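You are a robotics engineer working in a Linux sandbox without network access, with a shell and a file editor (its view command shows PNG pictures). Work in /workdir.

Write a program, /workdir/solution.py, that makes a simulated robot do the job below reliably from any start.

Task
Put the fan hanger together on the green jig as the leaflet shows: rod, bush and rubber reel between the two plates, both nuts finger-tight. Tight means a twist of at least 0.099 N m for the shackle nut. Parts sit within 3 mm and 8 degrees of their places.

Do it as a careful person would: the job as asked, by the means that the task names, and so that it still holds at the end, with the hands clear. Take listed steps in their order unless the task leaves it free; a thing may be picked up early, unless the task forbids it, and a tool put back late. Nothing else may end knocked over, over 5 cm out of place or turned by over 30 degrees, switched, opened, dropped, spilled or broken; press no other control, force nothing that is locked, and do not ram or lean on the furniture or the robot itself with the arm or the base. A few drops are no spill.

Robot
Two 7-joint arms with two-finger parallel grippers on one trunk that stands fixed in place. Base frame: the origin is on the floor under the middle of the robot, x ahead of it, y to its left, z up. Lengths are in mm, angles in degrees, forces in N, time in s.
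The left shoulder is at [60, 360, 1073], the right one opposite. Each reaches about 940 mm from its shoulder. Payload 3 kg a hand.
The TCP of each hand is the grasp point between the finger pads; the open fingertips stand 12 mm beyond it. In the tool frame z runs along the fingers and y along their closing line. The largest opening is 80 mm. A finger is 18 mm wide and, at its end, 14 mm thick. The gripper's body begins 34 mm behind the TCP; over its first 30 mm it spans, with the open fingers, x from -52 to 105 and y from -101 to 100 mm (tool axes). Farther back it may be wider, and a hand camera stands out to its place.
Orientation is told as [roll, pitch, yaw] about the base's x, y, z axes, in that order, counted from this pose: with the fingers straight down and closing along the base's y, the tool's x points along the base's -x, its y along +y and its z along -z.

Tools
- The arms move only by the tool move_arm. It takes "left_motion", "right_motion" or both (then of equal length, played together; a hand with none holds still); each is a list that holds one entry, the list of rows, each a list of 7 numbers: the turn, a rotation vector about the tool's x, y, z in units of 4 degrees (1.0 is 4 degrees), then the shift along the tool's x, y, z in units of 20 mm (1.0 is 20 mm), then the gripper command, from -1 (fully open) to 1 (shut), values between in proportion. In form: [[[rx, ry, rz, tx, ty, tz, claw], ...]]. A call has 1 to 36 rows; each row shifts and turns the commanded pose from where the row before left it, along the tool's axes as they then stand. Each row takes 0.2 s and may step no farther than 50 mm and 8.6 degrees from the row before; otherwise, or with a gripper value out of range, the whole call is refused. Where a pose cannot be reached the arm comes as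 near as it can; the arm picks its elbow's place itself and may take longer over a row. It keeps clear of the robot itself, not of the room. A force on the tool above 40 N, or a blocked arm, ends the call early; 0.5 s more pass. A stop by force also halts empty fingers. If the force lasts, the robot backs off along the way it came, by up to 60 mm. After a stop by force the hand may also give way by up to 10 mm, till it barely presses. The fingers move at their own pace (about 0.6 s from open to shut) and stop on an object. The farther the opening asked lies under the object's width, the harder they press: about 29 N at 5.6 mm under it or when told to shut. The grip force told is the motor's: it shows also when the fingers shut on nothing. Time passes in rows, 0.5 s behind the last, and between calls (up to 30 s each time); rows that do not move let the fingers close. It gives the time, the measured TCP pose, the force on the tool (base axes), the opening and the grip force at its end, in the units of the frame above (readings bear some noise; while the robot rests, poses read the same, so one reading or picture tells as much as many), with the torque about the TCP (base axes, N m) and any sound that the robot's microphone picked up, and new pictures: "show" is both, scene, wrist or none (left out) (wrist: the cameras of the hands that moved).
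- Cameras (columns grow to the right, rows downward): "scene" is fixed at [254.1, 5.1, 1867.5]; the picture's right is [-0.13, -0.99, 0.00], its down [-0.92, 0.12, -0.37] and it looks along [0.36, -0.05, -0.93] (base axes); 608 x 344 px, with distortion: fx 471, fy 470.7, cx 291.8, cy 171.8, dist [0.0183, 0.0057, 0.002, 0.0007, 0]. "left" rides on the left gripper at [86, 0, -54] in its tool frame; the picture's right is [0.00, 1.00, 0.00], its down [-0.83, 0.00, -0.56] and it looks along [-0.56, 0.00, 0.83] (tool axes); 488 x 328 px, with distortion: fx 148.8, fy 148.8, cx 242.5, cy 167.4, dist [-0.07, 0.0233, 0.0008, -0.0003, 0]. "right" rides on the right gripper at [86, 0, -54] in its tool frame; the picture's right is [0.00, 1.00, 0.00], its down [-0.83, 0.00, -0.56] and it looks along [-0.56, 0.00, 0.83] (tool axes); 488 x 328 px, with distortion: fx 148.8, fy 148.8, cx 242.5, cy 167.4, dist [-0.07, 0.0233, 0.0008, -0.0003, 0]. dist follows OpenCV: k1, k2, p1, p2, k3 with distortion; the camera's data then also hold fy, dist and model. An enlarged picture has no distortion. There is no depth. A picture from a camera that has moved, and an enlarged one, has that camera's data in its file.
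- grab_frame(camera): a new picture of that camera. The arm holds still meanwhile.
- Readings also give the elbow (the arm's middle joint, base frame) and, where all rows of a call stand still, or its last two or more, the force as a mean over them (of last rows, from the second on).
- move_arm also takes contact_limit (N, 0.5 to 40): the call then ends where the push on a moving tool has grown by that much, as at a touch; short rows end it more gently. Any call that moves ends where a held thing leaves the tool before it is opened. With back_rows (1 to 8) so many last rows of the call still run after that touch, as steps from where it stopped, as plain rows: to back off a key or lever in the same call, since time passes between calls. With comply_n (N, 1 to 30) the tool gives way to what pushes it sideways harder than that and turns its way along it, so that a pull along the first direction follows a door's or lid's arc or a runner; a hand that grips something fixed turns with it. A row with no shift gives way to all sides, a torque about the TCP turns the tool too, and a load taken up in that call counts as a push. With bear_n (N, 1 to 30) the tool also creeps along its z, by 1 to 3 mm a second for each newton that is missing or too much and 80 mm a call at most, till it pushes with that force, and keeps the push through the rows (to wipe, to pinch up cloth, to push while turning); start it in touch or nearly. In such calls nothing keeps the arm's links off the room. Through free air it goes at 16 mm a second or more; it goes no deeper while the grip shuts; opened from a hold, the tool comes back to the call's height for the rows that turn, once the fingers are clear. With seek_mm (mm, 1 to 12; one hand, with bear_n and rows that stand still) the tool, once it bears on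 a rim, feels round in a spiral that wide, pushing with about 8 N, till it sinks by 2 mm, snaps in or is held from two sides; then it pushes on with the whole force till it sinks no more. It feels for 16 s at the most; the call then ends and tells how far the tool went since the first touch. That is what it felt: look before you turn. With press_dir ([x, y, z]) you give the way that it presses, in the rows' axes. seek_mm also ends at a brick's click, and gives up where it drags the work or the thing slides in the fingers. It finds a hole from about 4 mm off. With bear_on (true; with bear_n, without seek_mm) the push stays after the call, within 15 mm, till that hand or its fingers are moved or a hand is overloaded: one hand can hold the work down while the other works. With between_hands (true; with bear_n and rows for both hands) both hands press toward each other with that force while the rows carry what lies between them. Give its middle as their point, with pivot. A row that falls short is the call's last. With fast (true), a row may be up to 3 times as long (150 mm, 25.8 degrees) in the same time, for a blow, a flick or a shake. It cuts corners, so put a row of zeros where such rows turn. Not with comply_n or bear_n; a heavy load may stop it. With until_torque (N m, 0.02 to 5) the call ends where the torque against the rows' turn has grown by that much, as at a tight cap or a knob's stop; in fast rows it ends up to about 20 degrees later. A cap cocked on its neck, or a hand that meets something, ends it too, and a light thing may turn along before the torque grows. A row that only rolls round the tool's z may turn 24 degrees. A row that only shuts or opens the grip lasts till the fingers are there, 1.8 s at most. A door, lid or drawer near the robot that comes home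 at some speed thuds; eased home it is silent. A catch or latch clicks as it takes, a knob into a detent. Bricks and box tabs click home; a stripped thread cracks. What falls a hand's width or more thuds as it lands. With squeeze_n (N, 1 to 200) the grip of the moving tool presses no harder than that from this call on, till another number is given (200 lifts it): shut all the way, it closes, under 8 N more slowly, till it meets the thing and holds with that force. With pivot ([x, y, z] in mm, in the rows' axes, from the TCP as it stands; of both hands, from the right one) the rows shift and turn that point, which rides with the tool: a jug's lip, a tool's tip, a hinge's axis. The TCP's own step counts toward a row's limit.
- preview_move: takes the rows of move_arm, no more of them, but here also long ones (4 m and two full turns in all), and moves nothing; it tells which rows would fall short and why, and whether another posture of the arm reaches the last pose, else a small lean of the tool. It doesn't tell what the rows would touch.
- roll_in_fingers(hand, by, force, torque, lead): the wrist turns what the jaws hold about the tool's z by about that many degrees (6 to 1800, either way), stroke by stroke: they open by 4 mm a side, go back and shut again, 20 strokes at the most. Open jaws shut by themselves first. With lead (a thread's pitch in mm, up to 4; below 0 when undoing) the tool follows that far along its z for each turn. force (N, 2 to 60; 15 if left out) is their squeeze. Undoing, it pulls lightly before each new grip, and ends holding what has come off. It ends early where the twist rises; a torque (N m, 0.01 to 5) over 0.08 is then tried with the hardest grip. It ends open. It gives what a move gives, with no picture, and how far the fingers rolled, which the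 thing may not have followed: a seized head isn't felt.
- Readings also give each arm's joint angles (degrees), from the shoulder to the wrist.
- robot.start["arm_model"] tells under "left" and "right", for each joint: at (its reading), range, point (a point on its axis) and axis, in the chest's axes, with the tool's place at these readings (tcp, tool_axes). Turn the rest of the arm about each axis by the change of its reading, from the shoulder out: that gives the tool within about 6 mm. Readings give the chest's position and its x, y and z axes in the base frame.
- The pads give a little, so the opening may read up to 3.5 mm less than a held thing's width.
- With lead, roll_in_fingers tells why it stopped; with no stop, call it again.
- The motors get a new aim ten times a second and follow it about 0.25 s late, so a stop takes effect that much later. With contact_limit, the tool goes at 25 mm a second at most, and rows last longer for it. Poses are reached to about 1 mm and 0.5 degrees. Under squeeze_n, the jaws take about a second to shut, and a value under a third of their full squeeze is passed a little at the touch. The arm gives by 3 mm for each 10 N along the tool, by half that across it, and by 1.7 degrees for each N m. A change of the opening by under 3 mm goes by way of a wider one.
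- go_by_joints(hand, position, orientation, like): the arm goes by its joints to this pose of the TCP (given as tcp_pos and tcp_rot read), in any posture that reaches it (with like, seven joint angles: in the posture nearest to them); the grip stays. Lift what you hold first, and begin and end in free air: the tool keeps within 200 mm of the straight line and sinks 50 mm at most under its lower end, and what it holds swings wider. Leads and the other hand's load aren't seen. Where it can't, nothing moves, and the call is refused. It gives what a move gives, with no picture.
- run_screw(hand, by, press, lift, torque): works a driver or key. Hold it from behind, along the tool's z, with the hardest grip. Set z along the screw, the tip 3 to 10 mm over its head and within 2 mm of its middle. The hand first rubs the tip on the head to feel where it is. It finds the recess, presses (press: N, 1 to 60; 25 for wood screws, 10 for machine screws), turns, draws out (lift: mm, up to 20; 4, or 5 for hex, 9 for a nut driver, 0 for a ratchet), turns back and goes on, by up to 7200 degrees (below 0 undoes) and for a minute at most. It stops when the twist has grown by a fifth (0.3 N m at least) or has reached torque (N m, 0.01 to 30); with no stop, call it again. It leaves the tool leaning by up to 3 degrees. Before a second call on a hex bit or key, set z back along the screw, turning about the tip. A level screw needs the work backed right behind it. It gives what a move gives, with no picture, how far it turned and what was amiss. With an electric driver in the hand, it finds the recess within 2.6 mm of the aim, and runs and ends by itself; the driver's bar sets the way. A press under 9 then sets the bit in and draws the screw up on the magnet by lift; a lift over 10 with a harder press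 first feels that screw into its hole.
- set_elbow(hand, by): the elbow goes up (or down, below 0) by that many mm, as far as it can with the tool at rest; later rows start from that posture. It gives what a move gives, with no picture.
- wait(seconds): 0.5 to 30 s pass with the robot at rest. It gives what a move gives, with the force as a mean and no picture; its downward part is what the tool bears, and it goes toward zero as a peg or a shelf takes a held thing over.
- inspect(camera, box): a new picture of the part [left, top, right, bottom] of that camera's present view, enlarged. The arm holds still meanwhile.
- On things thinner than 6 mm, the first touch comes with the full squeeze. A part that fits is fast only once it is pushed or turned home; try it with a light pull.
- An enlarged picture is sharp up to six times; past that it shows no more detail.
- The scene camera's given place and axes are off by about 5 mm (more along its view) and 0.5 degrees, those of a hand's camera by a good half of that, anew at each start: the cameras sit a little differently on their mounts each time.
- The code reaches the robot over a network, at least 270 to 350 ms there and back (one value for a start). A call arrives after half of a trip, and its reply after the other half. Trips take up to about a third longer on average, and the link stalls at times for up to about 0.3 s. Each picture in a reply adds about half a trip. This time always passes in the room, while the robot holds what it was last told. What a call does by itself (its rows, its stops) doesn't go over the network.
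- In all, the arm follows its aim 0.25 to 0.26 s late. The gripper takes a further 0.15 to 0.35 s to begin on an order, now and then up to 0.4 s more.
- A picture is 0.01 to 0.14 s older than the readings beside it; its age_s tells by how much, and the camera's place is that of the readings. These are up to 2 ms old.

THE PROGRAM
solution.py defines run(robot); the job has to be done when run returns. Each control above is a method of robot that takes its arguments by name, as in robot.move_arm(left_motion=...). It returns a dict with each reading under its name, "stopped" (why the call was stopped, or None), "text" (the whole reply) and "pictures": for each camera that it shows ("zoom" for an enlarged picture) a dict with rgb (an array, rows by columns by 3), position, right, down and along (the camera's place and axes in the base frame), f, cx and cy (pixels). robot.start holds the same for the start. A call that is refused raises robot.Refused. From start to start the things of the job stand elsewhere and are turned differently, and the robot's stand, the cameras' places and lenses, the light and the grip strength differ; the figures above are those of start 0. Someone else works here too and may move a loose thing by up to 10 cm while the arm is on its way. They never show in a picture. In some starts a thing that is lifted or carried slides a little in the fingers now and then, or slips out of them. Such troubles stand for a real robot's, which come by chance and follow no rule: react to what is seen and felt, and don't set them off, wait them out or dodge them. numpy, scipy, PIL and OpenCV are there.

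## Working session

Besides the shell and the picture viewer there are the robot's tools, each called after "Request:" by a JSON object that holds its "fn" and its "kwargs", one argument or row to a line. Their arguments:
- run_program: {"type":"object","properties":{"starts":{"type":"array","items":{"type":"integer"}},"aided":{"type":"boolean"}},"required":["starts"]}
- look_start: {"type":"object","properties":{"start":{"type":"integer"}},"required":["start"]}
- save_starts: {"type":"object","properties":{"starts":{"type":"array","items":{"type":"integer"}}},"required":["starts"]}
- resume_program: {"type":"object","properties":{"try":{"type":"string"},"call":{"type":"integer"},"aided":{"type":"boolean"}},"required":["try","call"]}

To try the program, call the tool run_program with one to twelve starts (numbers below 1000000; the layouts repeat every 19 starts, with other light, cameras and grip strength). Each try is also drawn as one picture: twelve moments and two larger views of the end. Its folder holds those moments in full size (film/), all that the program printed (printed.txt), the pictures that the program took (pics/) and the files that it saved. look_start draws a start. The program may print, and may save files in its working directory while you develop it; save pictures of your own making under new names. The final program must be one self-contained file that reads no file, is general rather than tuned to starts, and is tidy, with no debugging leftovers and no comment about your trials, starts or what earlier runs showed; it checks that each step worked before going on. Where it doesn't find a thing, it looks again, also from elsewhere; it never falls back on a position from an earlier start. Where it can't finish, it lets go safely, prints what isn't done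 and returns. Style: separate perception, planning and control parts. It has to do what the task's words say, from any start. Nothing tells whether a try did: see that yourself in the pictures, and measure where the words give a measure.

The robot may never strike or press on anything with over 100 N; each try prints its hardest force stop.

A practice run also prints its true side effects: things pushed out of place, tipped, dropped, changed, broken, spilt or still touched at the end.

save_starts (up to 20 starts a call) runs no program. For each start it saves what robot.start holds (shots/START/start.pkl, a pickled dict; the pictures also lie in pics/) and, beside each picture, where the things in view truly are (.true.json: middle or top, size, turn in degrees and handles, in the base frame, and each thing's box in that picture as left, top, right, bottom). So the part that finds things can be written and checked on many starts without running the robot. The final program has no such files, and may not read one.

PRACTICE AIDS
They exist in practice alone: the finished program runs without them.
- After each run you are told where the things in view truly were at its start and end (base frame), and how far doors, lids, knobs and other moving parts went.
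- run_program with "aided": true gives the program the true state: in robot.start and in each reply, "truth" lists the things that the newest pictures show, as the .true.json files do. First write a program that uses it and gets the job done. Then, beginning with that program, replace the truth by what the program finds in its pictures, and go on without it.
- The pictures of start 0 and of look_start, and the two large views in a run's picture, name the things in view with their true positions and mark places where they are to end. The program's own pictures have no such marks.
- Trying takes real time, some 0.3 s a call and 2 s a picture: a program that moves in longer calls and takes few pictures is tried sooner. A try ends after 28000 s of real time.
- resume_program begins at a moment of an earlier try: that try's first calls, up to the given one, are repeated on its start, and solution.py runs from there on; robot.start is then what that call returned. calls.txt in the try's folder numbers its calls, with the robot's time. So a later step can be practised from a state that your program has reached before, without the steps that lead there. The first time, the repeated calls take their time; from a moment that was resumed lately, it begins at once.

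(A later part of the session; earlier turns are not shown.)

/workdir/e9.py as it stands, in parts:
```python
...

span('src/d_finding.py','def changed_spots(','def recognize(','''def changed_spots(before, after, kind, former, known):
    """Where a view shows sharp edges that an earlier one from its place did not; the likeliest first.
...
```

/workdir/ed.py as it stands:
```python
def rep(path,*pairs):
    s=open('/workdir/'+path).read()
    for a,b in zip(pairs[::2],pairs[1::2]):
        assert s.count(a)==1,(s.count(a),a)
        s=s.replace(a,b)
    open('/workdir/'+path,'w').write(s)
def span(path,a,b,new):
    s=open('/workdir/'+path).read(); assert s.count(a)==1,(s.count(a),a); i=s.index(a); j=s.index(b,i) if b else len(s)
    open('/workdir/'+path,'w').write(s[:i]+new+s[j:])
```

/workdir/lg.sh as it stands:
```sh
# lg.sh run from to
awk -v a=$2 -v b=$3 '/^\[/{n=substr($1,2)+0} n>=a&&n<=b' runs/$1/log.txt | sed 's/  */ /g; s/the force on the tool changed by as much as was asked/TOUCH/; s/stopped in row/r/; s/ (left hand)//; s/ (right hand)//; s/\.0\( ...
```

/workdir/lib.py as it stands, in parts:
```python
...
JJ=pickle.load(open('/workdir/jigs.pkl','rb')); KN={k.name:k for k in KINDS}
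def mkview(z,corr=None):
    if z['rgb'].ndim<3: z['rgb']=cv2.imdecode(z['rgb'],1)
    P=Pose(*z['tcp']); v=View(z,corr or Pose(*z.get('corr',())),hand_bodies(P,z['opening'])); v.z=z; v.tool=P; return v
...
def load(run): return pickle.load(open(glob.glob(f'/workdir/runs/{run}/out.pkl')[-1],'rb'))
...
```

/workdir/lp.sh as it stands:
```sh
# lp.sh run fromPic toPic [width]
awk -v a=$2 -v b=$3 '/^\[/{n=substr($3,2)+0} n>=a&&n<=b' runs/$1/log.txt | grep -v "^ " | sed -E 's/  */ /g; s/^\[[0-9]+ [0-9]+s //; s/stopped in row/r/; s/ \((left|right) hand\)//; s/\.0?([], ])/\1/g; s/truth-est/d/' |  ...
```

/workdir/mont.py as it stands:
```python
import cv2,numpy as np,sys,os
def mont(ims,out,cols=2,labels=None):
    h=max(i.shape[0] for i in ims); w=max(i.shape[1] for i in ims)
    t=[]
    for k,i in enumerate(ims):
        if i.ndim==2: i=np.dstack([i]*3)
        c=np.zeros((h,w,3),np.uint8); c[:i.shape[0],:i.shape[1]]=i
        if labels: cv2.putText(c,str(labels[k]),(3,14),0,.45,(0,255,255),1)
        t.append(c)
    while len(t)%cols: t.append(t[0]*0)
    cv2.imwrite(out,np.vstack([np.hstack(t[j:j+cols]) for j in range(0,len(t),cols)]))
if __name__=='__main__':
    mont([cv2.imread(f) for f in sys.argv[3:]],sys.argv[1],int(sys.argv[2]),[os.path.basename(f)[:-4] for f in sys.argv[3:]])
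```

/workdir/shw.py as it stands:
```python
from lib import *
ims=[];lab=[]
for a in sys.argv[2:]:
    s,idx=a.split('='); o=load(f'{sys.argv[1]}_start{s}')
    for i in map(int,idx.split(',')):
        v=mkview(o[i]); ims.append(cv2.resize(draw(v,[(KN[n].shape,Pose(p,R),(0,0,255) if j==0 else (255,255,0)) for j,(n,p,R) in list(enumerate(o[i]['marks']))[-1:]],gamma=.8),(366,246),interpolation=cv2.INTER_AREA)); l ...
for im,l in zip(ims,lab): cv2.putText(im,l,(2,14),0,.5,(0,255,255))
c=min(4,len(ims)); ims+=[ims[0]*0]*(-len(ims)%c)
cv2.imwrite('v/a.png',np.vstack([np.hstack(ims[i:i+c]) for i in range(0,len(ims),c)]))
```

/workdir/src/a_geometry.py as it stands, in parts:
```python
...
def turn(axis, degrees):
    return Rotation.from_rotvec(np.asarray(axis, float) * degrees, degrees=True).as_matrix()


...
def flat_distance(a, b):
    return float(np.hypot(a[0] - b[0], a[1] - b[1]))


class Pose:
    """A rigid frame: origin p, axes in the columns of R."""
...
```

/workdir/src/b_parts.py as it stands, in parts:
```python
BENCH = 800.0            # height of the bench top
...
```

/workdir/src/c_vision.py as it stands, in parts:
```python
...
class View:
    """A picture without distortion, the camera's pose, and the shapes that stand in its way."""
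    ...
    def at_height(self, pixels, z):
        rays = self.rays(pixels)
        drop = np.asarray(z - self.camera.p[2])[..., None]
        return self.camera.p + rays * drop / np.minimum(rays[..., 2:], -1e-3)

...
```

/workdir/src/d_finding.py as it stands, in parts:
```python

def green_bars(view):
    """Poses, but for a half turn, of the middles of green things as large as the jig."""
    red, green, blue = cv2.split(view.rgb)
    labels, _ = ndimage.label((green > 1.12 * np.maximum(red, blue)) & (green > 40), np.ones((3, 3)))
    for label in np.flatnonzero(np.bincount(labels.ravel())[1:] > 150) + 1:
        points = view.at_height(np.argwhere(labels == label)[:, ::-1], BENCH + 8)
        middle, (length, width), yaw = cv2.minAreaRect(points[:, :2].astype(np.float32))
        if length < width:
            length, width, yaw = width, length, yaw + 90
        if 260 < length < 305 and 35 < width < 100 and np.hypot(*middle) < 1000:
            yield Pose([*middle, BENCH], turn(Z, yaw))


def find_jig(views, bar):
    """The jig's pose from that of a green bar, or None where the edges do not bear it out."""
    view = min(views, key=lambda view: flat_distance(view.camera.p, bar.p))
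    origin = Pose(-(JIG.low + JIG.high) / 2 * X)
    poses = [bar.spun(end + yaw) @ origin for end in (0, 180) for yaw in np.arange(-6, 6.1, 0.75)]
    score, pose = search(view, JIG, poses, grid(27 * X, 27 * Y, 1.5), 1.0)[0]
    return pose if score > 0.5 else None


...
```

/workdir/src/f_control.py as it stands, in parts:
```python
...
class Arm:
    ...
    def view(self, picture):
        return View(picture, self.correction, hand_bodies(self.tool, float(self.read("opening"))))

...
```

Request:
{"fn": "run_program", "kwargs": {
  "starts": [110,111,112,113,114,115,116,117,118,119,120,121],
  "aided": true
}}

```text
start 110: the program ran to its end; ended at 1375 s after 613 calls; force stops 0; side effects: none; picture: runs/020_start110/film.png
truly, at the start (base frame, mm): white down rod middle [558.0, -46.0, 826.0], turned -80.0 degrees; shackle bolt middle [565.0, 113.0, 822.0], turned 169.0 degrees; shackle plate middle [653.0, 249.0, 817.0], turned -94.0 degrees; shackle bolt middle [710.0, 103.0, 822.0], turned 38.0 degrees; shackle plate middle [609.0, 252.0, 817.0], turned -94.0 degrees; brass reel bush middle [629.0, -263.0, 810.0], turned 2.0 degrees; rubber hanger reel middle [696.0, -228.0, 810.0], turned -140.0 degrees; shackle nut middle [499.0, 58.0, 804.0], turned 1.0 degrees; shackle nut middle [474.0, 0.0, 804.0], turned 126.0 degrees; wooden parts board middle [652.0, 249.0, 808.0], turned -94.0 degrees; burnt stator middle [845.0, -165.0, 919.0], turned 90.0 degrees; hanger leaflet middle [708.0, -515.0, 933.0], turned -104.0 degrees; scorched rotor ring middle [845.0, -165.0, 865.0], turned 110.0 degrees; wound stator middle [848.0, 408.0, 879.0], turned 100.0 degrees; scorched rotor ring middle [845.0, -165.0, 839.0], turned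 100.0 degrees; wooden rod rest middle [558.0, -46.0, 812.0], turned -80.0 degrees
truly, at the end (base frame, mm): white down rod middle [640.0, -54.0, 827.0], turned -90.0 degrees; shackle bolt middle [640.0, 100.0, 830.0], turned 143.0 degrees; shackle plate middle [640.0, 75.0, 814.0], turned -91.0 degrees; shackle bolt middle [640.0, 48.0, 830.0], turned -98.0 degrees; shackle plate middle [641.0, 74.0, 838.0], turned -90.0 degrees; brass reel bush middle [640.0, 100.0, 826.0], turned 113.0 degrees; rubber hanger reel middle [640.0, 99.0, 826.0], turned -174.0 degrees; shackle nut middle [640.0, 100.0, 844.0], turned 149.0 degrees; shackle nut middle [640.0, 48.0, 844.0], turned 105.0 degrees; hanger leaflet middle [708.0, -515.0, 933.0], turned -104.0 degrees
Trying again: the bolt is not in the fingers
Trying again: the bolt is not in the fingers
Trying again: the bolt is not in the fingers
Trying again: the bolt is not in the fingers
Trying again: the rod is not in the fingers
Trying again: the plate is not in the fingers
Trying again: the nut is not in the fingers
Trying again: the nut is not in the fingers
The hanger is together and both nuts are tight.

start 111: the program ran to its end; ended at 1077 s after 445 calls; force stops 0; side effects: none; picture: runs/020_start111/film.png
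truly, at the start (base frame, mm): white down rod middle [625.0, -64.0, 826.0], turned -112.0 degrees; shackle bolt middle [664.0, 108.0, 822.0], turned 109.0 degrees; shackle plate middle [733.0, 227.0, 817.0], turned -107.0 degrees; shackle bolt middle [775.0, 394.0, 822.0], turned -73.0 degrees; shackle plate middle [690.0, 240.0, 817.0], turned -107.0 degrees; brass reel bush middle [616.0, -249.0, 810.0], turned -114.0 degrees; rubber hanger reel middle [753.0, -218.0, 810.0], turned -93.0 degrees; shackle nut middle [618.0, 218.0, 804.0], turned 40.0 degrees; shackle nut middle [614.0, 131.0, 804.0], turned 100.0 degrees; wooden rod rest middle [625.0, -64.0, 812.0], turned -112.0 degrees; wooden parts board middle [731.0, 227.0, 808.0], turned -107.0 degrees; burnt stator middle [945.0, -165.0, 919.0], turned 90.0 degrees; hanger leaflet middle [808.0, -514.0, 933.0], turned -104.0 degrees; scorched rotor ring middle [945.0, -165.0, 865.0], turned 110.0 degrees; scorched rotor ring middle [945.0, -165.0, 839.0], turned 100.0 degrees; scorched rotor ring middle [945.0, -165.0, 813.0], turned 90.0 degrees
truly, at the end (base frame, mm): white down rod middle [625.0, -64.0, 826.0], turned -112.0 degrees; shackle bolt middle [727.0, 87.0, 816.0], turned 136.0 degrees; shackle plate middle [733.0, 227.0, 817.0], turned -107.0 degrees; shackle bolt middle [741.0, 47.0, 830.0], turned -150.0 degrees; shackle plate middle [741.0, 73.0, 819.0], turned -91.0 degrees; brass reel bush middle [616.0, -249.0, 810.0], turned -114.0 degrees; rubber hanger reel middle [753.0, -218.0, 810.0], turned -93.0 degrees; shackle nut middle [618.0, 218.0, 804.0], turned 40.0 degrees; shackle nut middle [614.0, 131.0, 804.0], turned 100.0 degrees
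Trying again: the bolt is not in the fingers
Trying again: the inner bolt does not go into its place
Trying again: the plate is not in the fingers
Trying again: the outer bolt is not seen in its place
Trying again: no bolt is to be seen within reach
Trying again: no bolt is to be seen within reach
Trying again: no bolt is to be seen within reach
Trying again: no bolt is to be seen within reach
Trying again: no bolt is to be seen within reach
Giving up: no bolt is to be seen within reach
Not done: outer bolt not fitted, lower plate not fitted, bush not fitted, reel not fitted, rod not fitted, upper plate not fitted, outer nut not fitted, inner nut not fitted, outer nut not tight, inner nut not tight

start 112: the program ran to its end; ended at 3359 s after 1130 calls; force stops 0; side effects: none; picture: runs/020_start112/film.png
truly, at the start (base frame, mm): white down rod middle [561.0, -78.0, 826.0], turned -75.0 degrees; shackle bolt middle [703.0, 87.0, 822.0], turned -70.0 degrees; shackle plate middle [614.0, 275.0, 817.0], turned -115.0 degrees; shackle bolt middle [476.0, 94.0, 822.0], turned -136.0 degrees; shackle plate middle [573.0, 294.0, 817.0], turned -115.0 degrees; brass reel bush middle [485.0, -211.0, 810.0], turned -73.0 degrees; rubber hanger reel middle [655.0, -212.0, 810.0], turned -48.0 degrees; shackle nut middle [543.0, 169.0, 804.0], turned -4.0 degrees; shackle nut middle [514.0, 111.0, 804.0], turned 24.0 degrees; wooden parts board middle [613.0, 275.0, 808.0], turned -115.0 degrees; burnt stator middle [845.0, -165.0, 919.0], turned 90.0 degrees; wooden rod rest middle [561.0, -78.0, 812.0], turned -75.0 degrees; wound stator middle [848.0, 408.0, 879.0], turned 100.0 degrees; scorched rotor ring middle [845.0, -165.0,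 865.0], turned 110.0 degrees; beige motor cover middle [853.0, 225.0, 817.0], turned 90.0 degrees; scorched rotor ring middle [845.0, -165.0, 839.0], turned 100.0 degrees
truly, at the end (base frame, mm): white down rod middle [640.0, -54.0, 827.0], turned -90.0 degrees; shackle bolt middle [640.0, 48.0, 830.0], turned -91.0 degrees; shackle plate middle [640.0, 75.0, 838.0], turned -90.0 degrees; shackle bolt middle [640.0, 100.0, 830.0], turned -150.0 degrees; shackle plate middle [641.0, 74.0, 814.0], turned -91.0 degrees; brass reel bush middle [640.0, 100.0, 826.0], turned -68.0 degrees; rubber hanger reel middle [640.0, 99.0, 826.0], turned -142.0 degrees; shackle nut middle [543.0, 169.0, 804.0], turned -4.0 degrees; shackle nut middle [489.0, 186.0, 807.0], turned 30.0 degrees; hanger leaflet middle [708.0, -514.0, 933.0], turned -104.0 degrees; wooden parts board middle [613.0, 275.0, 808.0], turned -115.0 degrees
Trying again: the reel is not in the fingers
Trying again: the rod is not in the fingers
Trying again: the fingers met something beside the rod
Trying again: the nut is not in the fingers
Trying again: there is no way to bring the nut to its place
Trying again: there is no way to bring the nut to its place
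Trying again: there is no way to bring the nut to its place
Trying again: there is no way to bring the nut to its place
Trying again: there is no way to bring the nut to its place
Trying again: there is no way to bring the nut to its place
Giving up: there is no way to bring the nut to its place
Not done: outer nut not fitted, inner nut not fitted, outer nut not tight, inner nut not tight

start 113: the program ran to its end; ended at 851 s after 415 calls; force stops 0; side effects: none; picture: runs/020_start113/film.png
truly, at the start (base frame, mm): white down rod middle [513.0, 38.0, 826.0], turned -82.0 degrees; shackle bolt middle [550.0, 238.0, 822.0], turned -120.0 degrees; shackle plate middle [595.0, 339.0, 817.0], turned -101.0 degrees; shackle bolt middle [474.0, 316.0, 822.0], turned -101.0 degrees; shackle plate middle [550.0, 347.0, 817.0], turned -101.0 degrees; brass reel bush middle [487.0, -141.0, 810.0], turned -159.0 degrees; rubber hanger reel middle [684.0, -131.0, 810.0], turned -100.0 degrees; shackle nut middle [581.0, 178.0, 804.0], turned 124.0 degrees; shackle nut middle [508.0, 186.0, 804.0], turned -77.0 degrees; wooden parts board middle [593.0, 339.0, 808.0], turned -101.0 degrees; wooden rod rest middle [513.0, 38.0, 812.0], turned -82.0 degrees; beige motor cover middle [853.0, 325.0, 817.0], turned 90.0 degrees; spent capacitor middle [805.0, 80.0, 827.0], turned -130.0 degrees; wound stator middle [848.0, 508.0, 879.0], turned 100.0 degrees
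truly, at the end (base frame, mm): white down rod middle [640.0, 46.0, 826.0], turned -90.0 degrees; shackle bolt middle [640.0, 148.0, 830.0], turned -158.0 degrees; shackle plate middle [640.0, 174.0, 838.0], turned -90.0 degrees; shackle bolt middle [640.0, 200.0, 830.0], turned -157.0 degrees; shackle plate middle [640.0, 174.0, 814.0], turned -90.0 degrees; brass reel bush middle [640.0, 200.0, 826.0], turned -145.0 degrees; rubber hanger reel middle [639.0, 200.0, 826.0], turned -163.0 degrees; shackle nut middle [640.0, 148.0, 844.0], turned 27.0 degrees; shackle nut middle [640.0, 200.0, 844.0], turned 130.0 degrees; hanger leaflet middle [708.0, -415.0, 933.0], turned -104.0 degrees; wooden parts board middle [593.0, 339.0, 808.0], turned -101.0 degrees
Trying again: the plate is not in the fingers
Trying again: the nut is not in the fingers
The hanger is together and both nuts are tight.

start 114: the program ran to its end; ended at 1664 s after 685 calls; force stops 1, the hardest at 40 N; side effects: none; picture: runs/020_start114/film.png
truly, at the start (base frame, mm): white down rod middle [600.0, 36.0, 826.0], turned -82.0 degrees; shackle bolt middle [676.0, 225.0, 822.0], turned -107.0 degrees; shackle plate middle [697.0, 352.0, 817.0], turned -52.0 degrees; shackle bolt middle [579.0, 390.0, 822.0], turned -8.0 degrees; shackle plate middle [662.0, 324.0, 817.0], turned -52.0 degrees; brass reel bush middle [675.0, -104.0, 810.0], turned -116.0 degrees; rubber hanger reel middle [799.0, -133.0, 810.0], turned -105.0 degrees; shackle nut middle [650.0, 192.0, 804.0], turned 98.0 degrees; shackle nut middle [599.0, 214.0, 804.0], turned 83.0 degrees; wooden parts board middle [696.0, 351.0, 808.0], turned -52.0 degrees; wooden rod rest middle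 [600.0, 36.0, 812.0], turned -82.0 degrees
truly, at the end (base frame, mm): white down rod middle [740.0, 46.0, 826.0], turned -90.0 degrees; shackle bolt middle [740.0, 148.0, 830.0], turned -158.0 degrees; shackle plate middle [740.0, 173.0, 838.0], turned 90.0 degrees; shackle bolt middle [740.0, 200.0, 830.0], turned -97.0 degrees; shackle plate middle [740.0, 174.0, 814.0], turned -89.0 degrees; brass reel bush middle [740.0, 200.0, 826.0], turned 11.0 degrees; rubber hanger reel middle [740.0, 200.0, 826.0], turned 175.0 degrees; shackle nut middle [740.0, 148.0, 844.0], turned -19.0 degrees; shackle nut middle [740.0, 200.0, 844.0], turned -37.0 degrees; wooden parts board middle [696.0, 351.0, 808.0], turned -52.0 degrees
Trying again: the bolt is not in the fingers
Trying again: the bolt is not in the fingers
Trying again: the bush is not in the fingers
Trying again: the bush is not where it was seen
Trying again: the bush is not where it was seen
Trying again: the bush is not where it was seen
Trying again: the rod is not in the fingers
Trying again: the plate is not in the fingers
Trying again: the plate is not in the fingers
Trying again: the nut is not in the fingers
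The hanger is together and both nuts are tight.

start 115: the program ran to its end; ended at 3522 s after 1222 calls; force stops 0; side effects: none; picture: runs/020_start115/film.png
truly, at the start (base frame, mm): white down rod middle [459.0, -146.0, 826.0], turned -88.0 degrees; shackle bolt middle [445.0, 60.0, 822.0], turned -55.0 degrees; shackle plate middle [598.0, 215.0, 817.0], turned -119.0 degrees; shackle bolt middle [634.0, 109.0, 822.0], turned 127.0 degrees; shackle plate middle [559.0, 237.0, 817.0], turned -119.0 degrees; brass reel bush middle [528.0, -155.0, 810.0], turned -16.0 degrees; rubber hanger reel middle [632.0, -270.0, 810.0], turned 118.0 degrees; shackle nut middle [514.0, 96.0, 804.0], turned 118.0 degrees; shackle nut middle [494.0, 28.0, 804.0], turned -74.0 degrees; wooden parts board middle [597.0, 216.0, 808.0], turned -119.0 degrees; burnt stator middle [795.0, -215.0, 919.0], turned 90.0 degrees; scorched rotor ring middle [795.0, -215.0, 865.0], turned 110.0 degrees; wound stator middle [798.0, 358.0, 879.0], turned 100.0 degrees; beige motor cover middle [803.0, 175.0, 817.0], turned 90.0 degrees; hanger leaflet middle [644.0, -567.0, 933.0], turned -103.0 degrees; scorched rotor ring middle [795.0, -215.0, 839.0], turned 100.0 degrees
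truly, at the end (base frame, mm): white down rod middle [590.0, -104.0, 827.0], turned -90.0 degrees; shackle bolt middle [590.0, 50.0, 830.0], turned -158.0 degrees; shackle plate middle [590.0, 25.0, 814.0], turned -90.0 degrees; shackle bolt middle [590.0, -2.0, 830.0], turned 90.0 degrees; shackle plate middle [590.0, 25.0, 838.0], turned -90.0 degrees; brass reel bush middle [590.0, 50.0, 826.0], turned 69.0 degrees; rubber hanger reel middle [589.0, 51.0, 826.0], turned 163.0 degrees; shackle nut middle [431.0, 142.0, 806.0], turned 153.0 degrees; shackle nut middle [590.0, 50.0, 844.0], turned 163.0 degrees; hanger leaflet middle [644.0, -567.0, 933.0], turned -103.0 degrees; wooden parts board middle [597.0, 216.0, 808.0], turned -119.0 degrees
Trying again: the bolt is not in the fingers
Trying again: the bush is not in the fingers
Trying again: the reel is not in the fingers
Trying again: the plate is not in the fingers
Trying again: the nut is not in the fingers
Trying again: there is no way to bring the nut to its place
Trying again: there is no way to bring the nut to its place
Trying again: there is no way to bring the nut to its place
Trying again: there is no way to bring the nut to its place
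Trying again: there is no way to bring the nut to its place
Trying again: there is no way to bring the nut to its place
Giving up: there is no way to bring the nut to its place
Not done: inner nut not fitted, inner nut not tight

start 116: the program ran to its end; ended at 1039 s after 459 calls; force stops 0; side effects: none; picture: runs/020_start116/film.png
truly, at the start (base frame, mm): white down rod middle [611.0, -67.0, 826.0], turned -86.0 degrees; shackle bolt middle [591.0, 82.0, 822.0], turned -180.0 degrees; shackle plate middle [611.0, 296.0, 817.0], turned -98.0 degrees; shackle bolt middle [547.0, 3.0, 822.0], turned 9.0 degrees; shackle plate middle [567.0, 303.0, 817.0], turned -98.0 degrees; brass reel bush middle [582.0, -300.0, 810.0], turned -82.0 degrees; rubber hanger reel middle [691.0, -237.0, 810.0], turned 116.0 degrees; shackle nut middle [634.0, 127.0, 804.0], turned 108.0 degrees; shackle nut middle [620.0, 164.0, 804.0], turned -67.0 degrees; wooden rod rest middle [611.0, -67.0, 812.0], turned -86.0 degrees; wooden parts board middle [610.0, 296.0, 808.0], turned -98.0 degrees; burnt stator middle [895.0, -165.0, 919.0], turned 90.0 degrees; spent capacitor middle [855.0, -20.0, 827.0], turned -130.0 degrees; wound stator middle [898.0, 408.0, 879.0], turned 100.0 degrees; scorched rotor ring middle [895.0, -165.0, 865.0], turned 110.0 degrees; scorched rotor ring middle [895.0, -165.0, 839.0], turned 100.0 degrees
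truly, at the end (base frame, mm): white down rod middle [690.0, -54.0, 826.0], turned -90.0 degrees; shackle bolt middle [690.0, 48.0, 830.0], turned 142.0 degrees; shackle plate middle [690.0, 75.0, 838.0], turned -91.0 degrees; shackle bolt middle [690.0, 100.0, 830.0], turned -38.0 degrees; shackle plate middle [690.0, 75.0, 815.0], turned -90.0 degrees; brass reel bush middle [690.0, 100.0, 826.0], turned 25.0 degrees; rubber hanger reel middle [690.0, 100.0, 826.0], turned -43.0 degrees; shackle nut middle [690.0, 48.0, 844.0], turned 11.0 degrees; shackle nut middle [690.0, 100.0, 844.0], turned -99.0 degrees; wooden parts board middle [610.0, 296.0, 808.0], turned -98.0 degrees; hanger leaflet middle [758.0, -514.0, 933.0], turned -104.0 degrees
Trying again: the bush is not in the fingers
Trying again: the reel is not in the fingers
Trying again: the plate is not in the fingers
The hanger is together and both nuts are tight.

start 117: the program ran to its end; ended at 1058 s after 469 calls; force stops 0; side effects: none; picture: runs/020_start117/film.png
truly, at the start (base frame, mm): white down rod middle [518.0, -54.0, 826.0], turned -112.0 degrees; shackle bolt middle [468.0, 282.0, 822.0], turned 126.0 degrees; shackle plate middle [621.0, 234.0, 817.0], turned -75.0 degrees; shackle bolt middle [745.0, 7.0, 822.0], turned 103.0 degrees; shackle plate middle [578.0, 223.0, 817.0], turned -75.0 degrees; brass reel bush middle [684.0, -233.0, 810.0], turned -120.0 degrees; rubber hanger reel middle [620.0, -222.0, 810.0], turned -116.0 degrees; shackle nut middle [525.0, 137.0, 804.0], turned 89.0 degrees; shackle nut middle [483.0, 113.0, 804.0], turned -173.0 degrees; wooden parts board middle [620.0, 233.0, 808.0], turned -75.0 degrees;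 wooden rod rest middle [518.0, -54.0, 812.0], turned -112.0 degrees; burnt stator middle [845.0, -165.0, 919.0], turned 90.0 degrees; scorched rotor ring middle [845.0, -165.0, 865.0], turned 110.0 degrees; wound stator middle [848.0, 408.0, 879.0], turned 100.0 degrees; beige motor cover middle [853.0, 225.0, 817.0], turned 90.0 degrees; scorched rotor ring middle [845.0, -165.0, 839.0], turned 100.0 degrees
truly, at the end (base frame, mm): white down rod middle [640.0, -54.0, 826.0], turned -90.0 degrees; shackle bolt middle [640.0, 100.0, 830.0], turned -37.0 degrees; shackle plate middle [640.0, 75.0, 815.0], turned -90.0 degrees; shackle bolt middle [640.0, 48.0, 830.0], turned 22.0 degrees; shackle plate middle [639.0, 74.0, 838.0], turned -91.0 degrees; brass reel bush middle [640.0, 100.0, 826.0], turned -96.0 degrees; rubber hanger reel middle [640.0, 100.0, 826.0], turned -111.0 degrees; shackle nut middle [640.0, 100.0, 844.0], turned 4.0 degrees; shackle nut middle [640.0, 48.0, 844.0], turned 80.0 degrees; hanger leaflet middle [708.0, -515.0, 933.0], turned -104.0 degrees
Trying again: the bolt is not in the fingers
Trying again: the plate is not in the fingers
Trying again: the nut is not in the fingers
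Trying again: the nut is not in the fingers
The hanger is together and both nuts are tight.

start 118: the program ran to its end; ended at 1030 s after 471 calls; force stops 0; side effects: none; picture: runs/020_start118/film.png
truly, at the start (base frame, mm): white down rod middle [651.0, -181.0, 826.0], turned -88.0 degrees; shackle bolt middle [872.0, 59.0, 822.0], turned -25.0 degrees; shackle plate middle [745.0, 175.0, 817.0], turned -122.0 degrees; shackle bolt middle [710.0, -73.0, 822.0], turned 5.0 degrees; shackle plate middle [707.0, 198.0, 817.0], turned -122.0 degrees; brass reel bush middle [812.0, -279.0, 810.0], turned 142.0 degrees; rubber hanger reel middle [714.0, -268.0, 810.0], turned -71.0 degrees; shackle nut middle [714.0, 46.0, 804.0], turned 110.0 degrees; shackle nut middle [636.0, -38.0, 804.0], turned -145.0 degrees; wooden rod rest middle [651.0, -181.0, 812.0], turned -88.0 degrees; wooden parts board middle [744.0, 175.0, 808.0], turned -122.0 degrees
truly, at the end (base frame, mm): white down rod middle [790.0, -154.0, 827.0], turned 90.0 degrees; shackle bolt middle [790.0, -52.0, 830.0], turned -38.0 degrees; shackle plate middle [790.0, -25.0, 815.0], turned -90.0 degrees; shackle bolt middle [790.0, 0.0, 830.0], turned -37.0 degrees; shackle plate middle [790.0, -25.0, 838.0], turned -90.0 degrees; brass reel bush middle [790.0, 0.0, 826.0], turned 158.0 degrees; rubber hanger reel middle [790.0, 0.0, 826.0], turned -152.0 degrees; shackle nut middle [789.0, -52.0, 844.0], turned 105.0 degrees; shackle nut middle [789.0, 0.0, 844.0], turned -128.0 degrees
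Trying again: the bolt is not in the fingers
Trying again: the nut is not in the fingers
The hanger is together and both nuts are tight.

start 119: the program ran to its end; ended at 795 s after 324 calls; force stops 0; side effects: none; picture: runs/020_start119/film.png
truly, at the start (base frame, mm): white down rod middle [672.0, -53.0, 826.0], turned -77.0 degrees; shackle bolt middle [830.0, 3.0, 822.0], turned -165.0 degrees; shackle plate middle [760.0, 253.0, 817.0], turned -78.0 degrees; shackle bolt middle [795.0, 12.0, 827.0], turned -29.0 degrees; shackle plate middle [716.0, 244.0, 817.0], turned -78.0 degrees; brass reel bush middle [738.0, -103.0, 810.0], turned -32.0 degrees; rubber hanger reel middle [817.0, -206.0, 810.0], turned -97.0 degrees; shackle nut middle [730.0, 111.0, 804.0], turned 102.0 degrees; shackle nut middle [652.0, 86.0, 804.0], turned 69.0 degrees; wooden parts board middle [759.0, 253.0, 808.0], turned -78.0 degrees; wooden rod rest middle [672.0, -53.0, 812.0], turned -77.0 degrees
truly, at the end (base frame, mm): white down rod middle [672.0, -53.0, 826.0], turned -77.0 degrees; shackle bolt middle [914.0, 37.0, 805.0], turned 29.0 degrees; shackle plate middle [760.0, 253.0, 817.0], turned -78.0 degrees; shackle bolt middle [790.0, 100.0, 830.0], turned -90.0 degrees; shackle plate middle [716.0, 244.0, 817.0], turned -78.0 degrees; brass reel bush middle [738.0, -103.0, 810.0], turned -32.0 degrees; rubber hanger reel middle [817.0, -206.0, 810.0], turned -97.0 degrees; shackle nut middle [730.0, 111.0, 804.0], turned 102.0 degrees; shackle nut middle [652.0, 86.0, 804.0], turned 69.0 degrees
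Trying again: the bolt is not in the fingers
Trying again: the bolt is not where it was seen
Trying again: no bolt is to be seen within reach
Trying again: no bolt is to be seen within reach
Trying again: no bolt is to be seen within reach
Trying again: no bolt is to be seen within reach
Trying again: no bolt is to be seen within reach
Trying again: no bolt is to be seen within reach
Trying again: no bolt is to be seen within reach
Giving up: no bolt is to be seen within reach
Not done: inner bolt not fitted, lower plate not fitted, bush not fitted, reel not fitted, rod not fitted, upper plate not fitted, outer nut not fitted, inner nut not fitted, outer nut not tight, inner nut not tight

start 120: the program ran to its end; ended at 936 s after 438 calls; force stops 0; side effects: none; picture: runs/020_start120/film.png
truly, at the start (base frame, mm): white down rod middle [616.0, -126.0, 826.0], turned -90.0 degrees; shackle bolt middle [580.0, 281.0, 822.0], turned -64.0 degrees; shackle plate middle [695.0, 170.0, 817.0], turned -100.0 degrees; shackle bolt middle [530.0, 235.0, 822.0], turned 35.0 degrees; shackle plate middle [650.0, 178.0, 817.0], turned -100.0 degrees; brass reel bush middle [537.0, -170.0, 810.0], turned 143.0 degrees; rubber hanger reel middle [745.0, -269.0, 810.0], turned 45.0 degrees; shackle nut middle [529.0, 77.0, 804.0], turned 81.0 degrees; shackle nut middle [591.0, 29.0, 804.0], turned -79.0 degrees; wooden parts board middle [693.0, 170.0, 808.0], turned -100.0 degrees; wooden rod rest middle [616.0, -126.0, 812.0], turned -90.0 degrees
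truly, at the end (base frame, mm): white down rod middle [690.0, -104.0, 826.0], turned -90.0 degrees; shackle bolt middle [690.0, 50.0, 830.0], turned -98.0 degrees; shackle plate middle [690.0, 25.0, 838.0], turned -91.0 degrees; shackle bolt middle [690.0, -2.0, 830.0], turned 22.0 degrees; shackle plate middle [691.0, 25.0, 814.0], turned -90.0 degrees; brass reel bush middle [690.0, 50.0, 826.0], turned 83.0 degrees; rubber hanger reel middle [690.0, 50.0, 826.0], turned 62.0 degrees; shackle nut middle [690.0, 50.0, 844.0], turned 12.0 degrees; shackle nut middle [690.0, -2.0, 844.0], turned 58.0 degrees; hanger leaflet middle [758.0, -564.0, 933.0], turned -104.0 degrees
Trying again: the bush is not in the fingers
Trying again: the reel is not in the fingers
Trying again: the plate is not in the fingers
Trying again: the nut is not in the fingers
The hanger is together and both nuts are tight.

start 121: the program ran to its end; ended at 1213 s after 507 calls; force stops 0; side effects: none; picture: runs/020_start121/film.png
truly, at the start (base frame, mm): white down rod middle [543.0, -162.0, 826.0], turned -85.0 degrees; shackle bolt middle [623.0, 52.0, 805.0], turned 79.0 degrees; shackle plate middle [712.0, 236.0, 817.0], turned -73.0 degrees; shackle bolt middle [600.0, 285.0, 822.0], turned -4.0 degrees; shackle plate middle [669.0, 223.0, 817.0], turned -73.0 degrees; brass reel bush middle [628.0, -217.0, 810.0], turned -73.0 degrees; rubber hanger reel middle [752.0, -240.0, 810.0], turned 142.0 degrees; shackle nut middle [595.0, 97.0, 804.0], turned -65.0 degrees; shackle nut middle [546.0, 34.0, 804.0], turned -130.0 degrees; wooden rod rest middle [543.0, -162.0, 812.0], turned -85.0 degrees; wooden parts board middle [710.0, 236.0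, 808.0], turned -73.0 degrees; burnt stator middle [895.0, -215.0, 919.0], turned 90.0 degrees; scorched rotor ring middle [895.0, -215.0, 865.0], turned 110.0 degrees; hanger leaflet middle [758.0, -565.0, 933.0], turned -104.0 degrees; scorched rotor ring middle [895.0, -215.0, 839.0], turned 100.0 degrees; scorched rotor ring middle [895.0, -215.0, 813.0], turned 90.0 degrees
truly, at the end (base frame, mm): white down rod middle [543.0, -162.0, 826.0], turned -85.0 degrees; shackle bolt middle [690.0, 50.0, 830.0], turned -150.0 degrees; shackle plate middle [712.0, 236.0, 817.0], turned -73.0 degrees; shackle bolt middle [690.0, -2.0, 830.0], turned -30.0 degrees; shackle plate middle [690.0, 23.0, 814.0], turned -90.0 degrees; brass reel bush middle [680.0, 76.0, 818.0], turned -84.0 degrees; rubber hanger reel middle [752.0, -240.0, 810.0], turned 142.0 degrees; shackle nut middle [595.0, 97.0, 804.0], turned -65.0 degrees; shackle nut middle [546.0, 34.0, 804.0], turned -130.0 degrees; hanger leaflet middle [758.0, -565.0, 933.0], turned -104.0 degrees
Trying again: the jig is not to be seen
Trying again: the jig is not to be seen
Trying again: the jig is not to be seen
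Trying again: the bolt is not in the fingers
Trying again: the bush is not in the fingers
Trying again: no bush is to be seen within reach
Trying again: no bush is to be seen within reach
Trying again: no bush is to be seen within reach
Trying again: no bush is to be seen within reach
Trying again: no bush is to be seen within reach
Trying again: no bush is to be seen within reach
Giving up: no bush is to be seen within reach
Not done: bush not fitted, reel not fitted, rod not fitted, upper plate not fitted, outer nut not fitted, inner nut not fitted, outer nut not tight, inner nut not tight
```

```bash
cd /workdir; sh lg.sh 020_start121 0 45 | grep -v feel | head -12; grep -n "40 N\|over 40\|above\|force on" runs/020_start114/log.txt | head -3 | cut -c1-300; python3 - <<'E'
from lib import *
o=load('020_start121'); ims=[mkview(o[i]).rgb[...,::-1].astype(np.uint8) for i in (1,2,4,19)]
mont(ims,'v/a.png',2,[1,2,4,19])
E
ls runs/020_start121/pics | head -5
```

```text
[1 4s p-1] SURVEY
[17 44s p5] SETBACK the jig is not to be seen
[18 46s p5] SURVEY
[34 87s p11] SETBACK the jig is not to be seen
[35 88s p11] SURVEY
[41 105s p13] SHORT right [388.5 -480.7 1096.3] yaw 0 lean 0 want [390. -480. 1100.] yaw 0 lean 0 362.86482074152207 -25.01689347810003 [ 0. -38.9 -17.7 149.3 -11.8 68.6 -9.6]
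348:[429 1153s p164]     mv 1 [673.2, 175.9, 825.7] [6.1, 1.5, -69.9] F [0.1, 0.4, 2.6] [0.04, 0.05, 0.02] o 12.1 stopped in row 1 (left hand): the force on the tool passed its limit at 40 N (the readings are from after the stop)
000_left.json
000_left.png
000_right.json
000_right.png
000_scene.json
```

View /workdir/v/a.png

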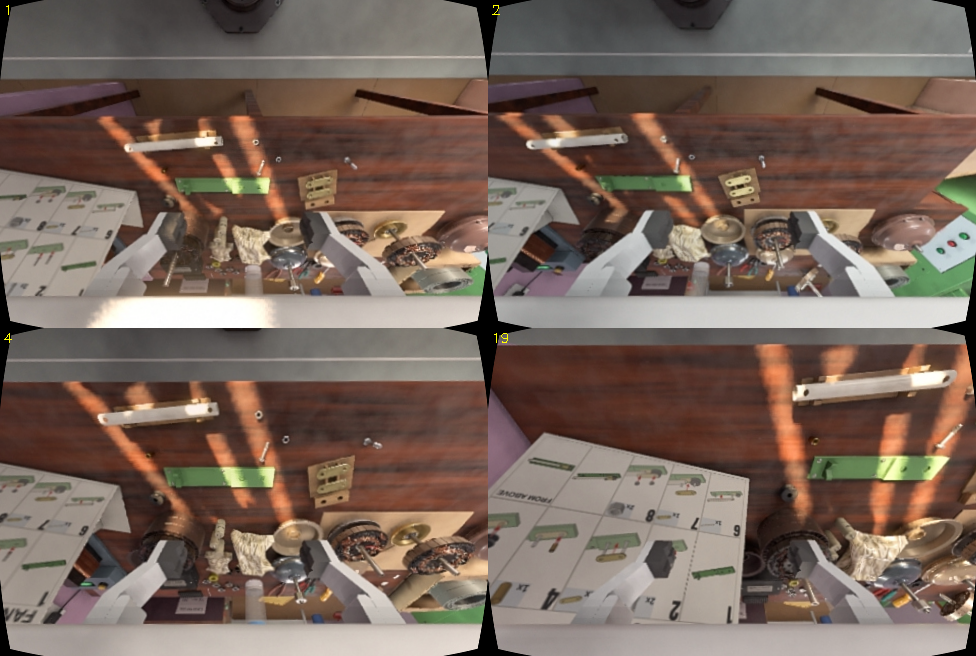

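```bash
cd /workdir && python3 - <<'E'
from ed import *
span('src/d_finding.py','def green_bars(view):','def find_jig(','''def green_bars(view):
    """Poses, but for a half turn, of the middles of green things as large as the jig.

    Several shades are tried, as sunlight makes the green yellowish or pale.
    """
    red, green, blue = cv2.split(view.rgb)
    for over_red, over_blue in ((1.12, 1.12), (1.04, 1.12), (0.95, 1.12), (1.04, 1.0), (0.97, 1.02)):
        labels, _ = ndimage.label((green > over_red * red) & (green > over_blue * blue) & (green > 30),
                                  np.ones((3, 3)))
        for label in np.flatnonzero(np.bincount(labels.ravel())[1:] > 150) + 1:
            points = view.at_height(np.argwhere(labels == label)[:, ::-1], BENCH + 8)
            middle, (length, width), yaw = cv2.minAreaRect(points[:, :2].astype(np.float32))
            if length < width:
                length, width, yaw = width, length, yaw + 90
            if 260 < length < 305 and 35 < width < 100 and 350 < np.hypot(*middle) < 1000:
                yield Pose([*middle, BENCH], turn(Z, yaw))


''')
E
cat > t30.py <<'E'
from lib import *
import json
from PIL import Image
seen={}
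for d in glob.glob('shots/*/pics')+glob.glob('runs/*/pics'):
    s=int(d.split('/')[1].split('start')[-1])
    if s not in seen and os.path.exists(d+'/000_scene.json'): seen[s]=d
out=[]
for s,d in sorted(seen.items()):
    if s<int(sys.argv[1]): continue
    J=JJ[s%19]; J=J if isinstance(J,Pose) else Pose(*J); mid=J(58*X); r=[]; allb=[]
    for c in ('scene','left','right'):
        z=json.load(open(f'{d}/000_{c}.json')); z['rgb']=np.array(Image.open(f'{d}/000_{c}.png').convert('RGB'))
        b=list(green_bars(View(z))); allb+=b; g=sum(flat_distance(x.p,mid)<28 for x in b); r.append(f'{g}'+(f'(!{len(b)-g})' if len(b)>g else ''))
    best=min(allb,key=lambda bar: sum(flat_distance(bar.p, other.p) for other in allb),default=None)
    out.append(f"{s}:{''.join(r)}={flat_distance(best.p,mid) if best else -1:.0f}")
print(*out)
E
python3 t30.py 0 2>&1 | tail -3; sh lg.sh 020_start114 423 437
```

```text
    return np.asarray(points, float) @ self.R.T + self.p
           ~~~~~~~~~~~~~~~~~~~~~~~~~~^~~~~~~~~~
ValueError: matmul: Input operand 1 does not have enough dimensions (has 0, gufunc core with signature (n?,k),(k,m?)->(n?,m?) requires 1)
[423 1139s p163] locate plate [670.52 178.33 804.64][15.9 -2.3 109.8] moved [-0.65 -0.31 0.8 ] [0.97] truth-est [0.1 -0.4 0.9] yaw -70.0 tilt 16
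[423 1139s p163] plan 3.0s plate left direct cost 70 [670.8 178.3 815.6] yaw -70 lean 0 
[425 1147s p163] feel [671. 177.5 831.9] yaw -70 lean -0 err [0.2 -0.8 0.3] F [-0.2 -0.1 0.6] 
[426 1147s p164] locate plate [670.29 178.4 805.58][16.5 -4. 110.1] moved [-0.23 0.07 0.93] [0.91] truth-est [0.3 -0.4 -0. ] yaw -70.0 tilt 16
[427 1149s p164] feel [670.9 179.6 833.6] yaw -70 lean 2 err [0.1 1.5 0.2] F [0. -0.4 0.4] 
[428 1151s p164] feel [670.4 177.4 816.4] yaw -70 lean 2 err [-0.4 -0.7 -0.2] F [0.3 -0.4 -0.4] 
[429 1153s p164] mv 1 [673.2, 175.9, 825.7] [6.1, 1.5, -69.9] F [0.1, 0.4, 2.6] [0.04, 0.05, 0.02] o 12.1 r 1: the force on the tool passed its limit at 40 N (the readings are from after the
[429 1153s p164] let go, mouth [672.84 176.18 814.71]
[430 1154s p164] grip 29.6 29.4 0.0 jump [-1.1 0.5 -8. ] F [0.3 -0.6 -0.2]
[430 1154s p164] SETBACK the plate is not in the fingers
[431 1156s p164] LOOK FOR plate [672. 177. 825.] [671. 178. 807.] [740. 174. 837.]
[433 1161s p165] changes [683. 160.] [671. 331.] [592. 106.]
```

```bash
cd /workdir && python3 -c "
import pickle; print(pickle.load(open('jigs.pkl','rb'))[0])"; sed -i 's/J=J if isinstance(J,Pose) else Pose(\*J)/J=Pose([J[0],J[1],800],turn(Z,-90))/' t30.py; python3 t30.py 0 2>&1 | tail -3; sh lp.sh 020_start114 165 178 | grep -v "feel\|NONE" | head -20; python3 shw.py 020 114=163,164
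```

```text
[740. 148.]
0:555=5 1:555=1 2:555=4 3:5(!1)55=3 4:555=4 5:555=7 6:555=7 7:555=6 8:555=5 9:555=4 10:555=4 11:055=7 12:1(!1)55=2 13:055=11 14:545=8 15:555=3 16:555=1 17:555=6 18:055=7 19:055=2 20:555=8 23:055=7 24:555=3 26:555=3 27:05(!1)3=2 29:555=7 45:0(!2)55=7 46:0(!4)51=2 100:555=9 101:555=4 102:555=4 103:354=14 104:4(!1)55=6 105:555=3 106:555=5 107:555=4 108:445=5 109:103=4 110:555=6 111:055=6 112:055=1 113:0(!5)55=3 114:545=2 115:555=4 116:555=5 117:555(!1)=4 118:55(!1)5=8 119:555=4 120:555=3 121:444=8 1000:555(!1)=4
p165] changes [683 160] [671 331] [592 106]
p171] recognize 23s plate [683 160 810] [679.03 179.59 799.21][0.2 0.3 -69.2] tilt 0 [0.95, 0.95] d [-0 0.4 0.3] yaw -69 tilt 0
p171] STEP upper plate
p171] plan 2.2s plate left direct cost 94 [678 182.2 815.5] yaw -249 lean 45 
p172] locate plate [679.15 179.17 800.21][0.2 0.3 -69.4] moved [0.12 -0.42 1 ] [0.98] d [-0.1 0.8 -0.7] yaw -69 tilt 0
p172] plan 1.6s plate left direct cost 77 [678.2 181.8 815.5] yaw -249 lean 45 
p173] locate plate [679.17 179.01 800.96][-0.4 -1.4 -69.4] moved [0.02 -0.16 0.75] [0.98] d [-0.2 0.9 -1.5] yaw -69 tilt 0
p173] grip 0 25.4 30.2 jump [0 -0.1 -0.1] F [0.1 -0.7 0.4]
p173] hover [739.2 170.6 882.4] yaw -90 lean 46 o 25.4
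p174] held plate d [0.22 -0.5 -0.46] [-0.12 -1.64 0.09] [0.87] d [0.3 -0.5 -1.3] yaw 90 tilt 1
p175] jig [739.7 148.07 800 ][0 0 -90.1]
p176] held plate d [0.19 -0.54 -1.04] [0.03 -1.38 0.04] [0.84] d [0.9 -0.7 -0.6] yaw 90 tilt 0
p176] let go, mouth [740.12 173.75 837.14]
p176] grip 29.6 29.1 0 jump [0 0.1 0 ] F [-0.2 0.4 -0.7]
p177] fitted upper plate [-25.28 0.53 36.95][ 0 -0.2 -180 ] d [0.79 0.46 0.25] [0.94] d [-0.3 -0.3 -0.5] yaw 90 tilt 0
p177] STEP outer nut
p177] plan 0.3s nut left direct cost 9 [599.6 214.1 813 ] yaw -69 lean 0 
p178] locate nut [599.67 213.7 800 ][-0 0 112.4] moved [0.06 -0.45 -0 ] [0.95] d [-0.7 0.3 -0.5] yaw 83 tilt 0
p178] plan 0.3s nut left direct cost 8 [599.7 213.7 813 ] yaw -68 lean 0 
```

View /workdir/v/a.png

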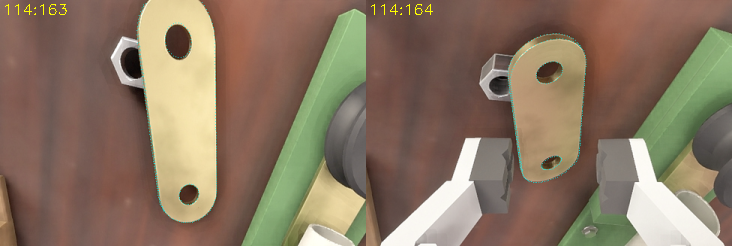

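```bash
cd /workdir && n=$(grep -n "DROP nut" runs/020_start112/log.txt | head -1 | sed -E 's/.* p([0-9]+)\].*/\1/'); sh lp.sh 020_start112 $((n+1)) $((n+22)) | grep -v "feel" | head -32; echo; grep " plan \|locate" runs/020_start115/log.txt | sed -n '/relay/,$p' | grep nut | sed -E 's/ +/ /g; s/^\[[0-9]+ [0-9]+s //' | sed -n '4,16p' | cut -c1-170
```

```text
p98] changes [575 108] [580 303] [623 283]
p104] recognize 5s nut [575 108 810] [575.08 103.25 806.26][88.4 0.6 114 ] tilt 88 [0.71, 0.72] d [-0.2 -1.1 -0.4] yaw 114 tilt 90
p104] STEP outer nut
p104] plan 10.3s nut left relay [484 168 800] cost 119 [578.6 104.8 814.1] yaw 24 lean -10 
p105] locate nut [575.15 102.56 806.26][88.4 0.6 114.1] moved [0.07 -0.7 0 ] [0.82] d [-0.3 -0.4 -0.4] yaw 114 tilt 90
p105] plan 6.6s nut left relay [484 168 800] cost 116 [578.6 104.1 814.1] yaw 24 lean -10 
p106] locate nut [583.28 106.21 806.52][-90.2 -0 114.2] moved [-0.09 -0.02 0 ] [0.61] d [-0.2 -0.4 -0.5] yaw 114 tilt 90
p106] grip 0 14.3 26.9 jump [-0.1 0.1 0 ] F [0.7 0.3 0.9]
p106] hover [483.6 167.1 881.6] yaw -60 lean -8 o 14.3
p107] held nut d [-0.01 0.38 0.08] [-0.48 0.33 0.08] [0.88] d [-0.4 0.4 0.9] yaw 30 tilt 90
p107] let go, mouth [486.59 163.47 806.21]
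p107] grip 26 25.8 0.1 jump [0.1 0.1 0 ] F [0 -0.2 -0.1]
p107] plan 11.5s nut left relay [476 216 800] cost 105 [484 168 814] yaw -60 lean 0 
p108] locate nut [485.93 163.77 807.51][-90 0.6 30.4] moved [-0.32 -0.33 -0 ] [0.84] d [0.3 -0.7 -0.5] yaw 30 tilt 90
p108] plan 6.6s nut left relay [476 216 800] cost 106 [483.7 167.7 814 ] yaw -60 lean 0 
p109] locate nut [485.96 163.74 806.51][-89.7 0.2 30 ] moved [0.03 -0.03 -0.99] [0.83] d [0.3 -0.6 0.5] yaw 30 tilt 90
p109] grip 0 13.8 27.4 jump [0 0.1 0 ] F [0 -0.5 -0.8]
p109] hover [475.9 215.6 881.1] yaw -60 lean -0 o 13.8
p110] held nut d [-0 -0.09 -0.16] [-0.01 0.22 0.19] [0.87] d [0.3 -0.7 0.5] yaw 30 tilt 90
p110] let go, mouth [477.1 212.1 806.49]
p110] grip 26 25.7 0.1 jump [0 0 -0.1] F [0.6 0 0.1]
p110] plan 7.2s nut left relay [484 168 800] cost 105 [476 216 814] yaw -60 lean 0 
p111] locate nut [481.98 214.82 807.51][-90 0.6 30.4] moved [3.73 2.72 -0 ] [0.85] d [0.3 -0.7 -0.5] yaw 30 tilt 90
p111] plan 4.6s nut left relay [484 168 800] cost 105 [479.7 218.7 814 ] yaw -60 lean 0 
p112] locate nut [477.59 222.52 806.26][90.1 0.3 30.5] moved [0.16 -0.07 -1.25] [0.86] d [0.1 -0.6 0.8] yaw 30 tilt 90
p112] grip 0 13.9 27 jump [0.1 0.1 0 ] F [-0.3 -0.5 0.4]
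p112] hover [484.4 168 881.8] yaw -60 lean -0 o 13.9
p113] held nut d [0 0.06 0.17] [-0.05 0.24 0.19] [0.86] d [0.2 -0.5 1 ] yaw 30 tilt 90
p113] let go, mouth [481.53 171.85 806.12]
p113] grip 26 25.6 0 jump [0 0 0.1] F [0.1 0.1 -0.5]
p113] plan 8.5s nut left relay [476 216 800] cost 105 [484 168 814] yaw -60 lean 0 
p114] locate nut [476.94 169.14 807.51][90 0.6 29.7] moved [-4.81 -2.76 -0 ] [0.84] d [-0.2 -0.2 -0.5] yaw 30 tilt 90

p131] locate nut [552.56 -50.04 806.82][91.7 -0.8 -78.8] moved [0.05 -0.03 0.17] [0.51] truth-est [0.9 -0.1 -0.7] yaw -80.0 tilt 90
p132] plan 7.7s nut left relay [484. 168. 800.] cost 105 [468. 120. 814.] yaw -80 lean 0 
p133] locate nut [462.85 122.97 807.51][-90. -0.5 -168.3] moved [-4.37 -1.47 -0. ] [0.86] truth-est [0.2 -0.6 -1.5] yaw 155.0 tilt 90
p133] plan 3.9s nut left relay [492. 160. 800.] cost 106 [463.8 118.6 814. ] yaw -78 lean 0 
p134] locate nut [462.85 123.01 806.52][-88.8 -0.4 -168.7] moved [0. 0.05 -0.98] [0.78] truth-est [0.3 -0.6 -0.6] yaw 155.0 tilt 90
p135] plan 8.9s nut left relay [444. 144. 800.] cost 105 [492. 160. 814.] yaw -60 lean 0 
p136] locate nut [490.15 163.49 807.51][-90. -0.5 -149.9] moved [0.4 -0.41 -0. ] [0.89] truth-est [0.6 -0.6 -1.5] yaw 174.0 tilt 90
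p136] plan 4.3s nut left relay [444. 144. 800.] cost 106 [492.4 159.6 814. ] yaw -60 lean 0 
p137] locate nut [494.63 155.6 806.39][91.1 -0.4 -149.8] moved [-0.03 -0.11 -1.12] [0.86] truth-est [0.6 -0.5 -0.3] yaw 174.0 tilt 90
p138] plan 9.3s nut left relay [492. 160. 800.] cost 105 [444. 144. 814.] yaw -80 lean 0 
p139] locate nut [442.6 148.2 807.51][-90. -0.5 -170.2] moved [-0.62 -0.23 -0. ] [0.88] truth-est [0.6 -0.8 -1.5] yaw 153.0 tilt 90
p139] plan 6.7s nut left relay [492. 160. 800.] cost 106 [443.4 143.8 814. ] yaw -80 lean 0 
p140] locate nut [442.73 148.25 806.54][-89.2 -0.6 -170.9] moved [0.13 0.04 -0.97] [0.71] truth-est [0.6 -0.8 -0.6] yaw 153.0 tilt 90
```

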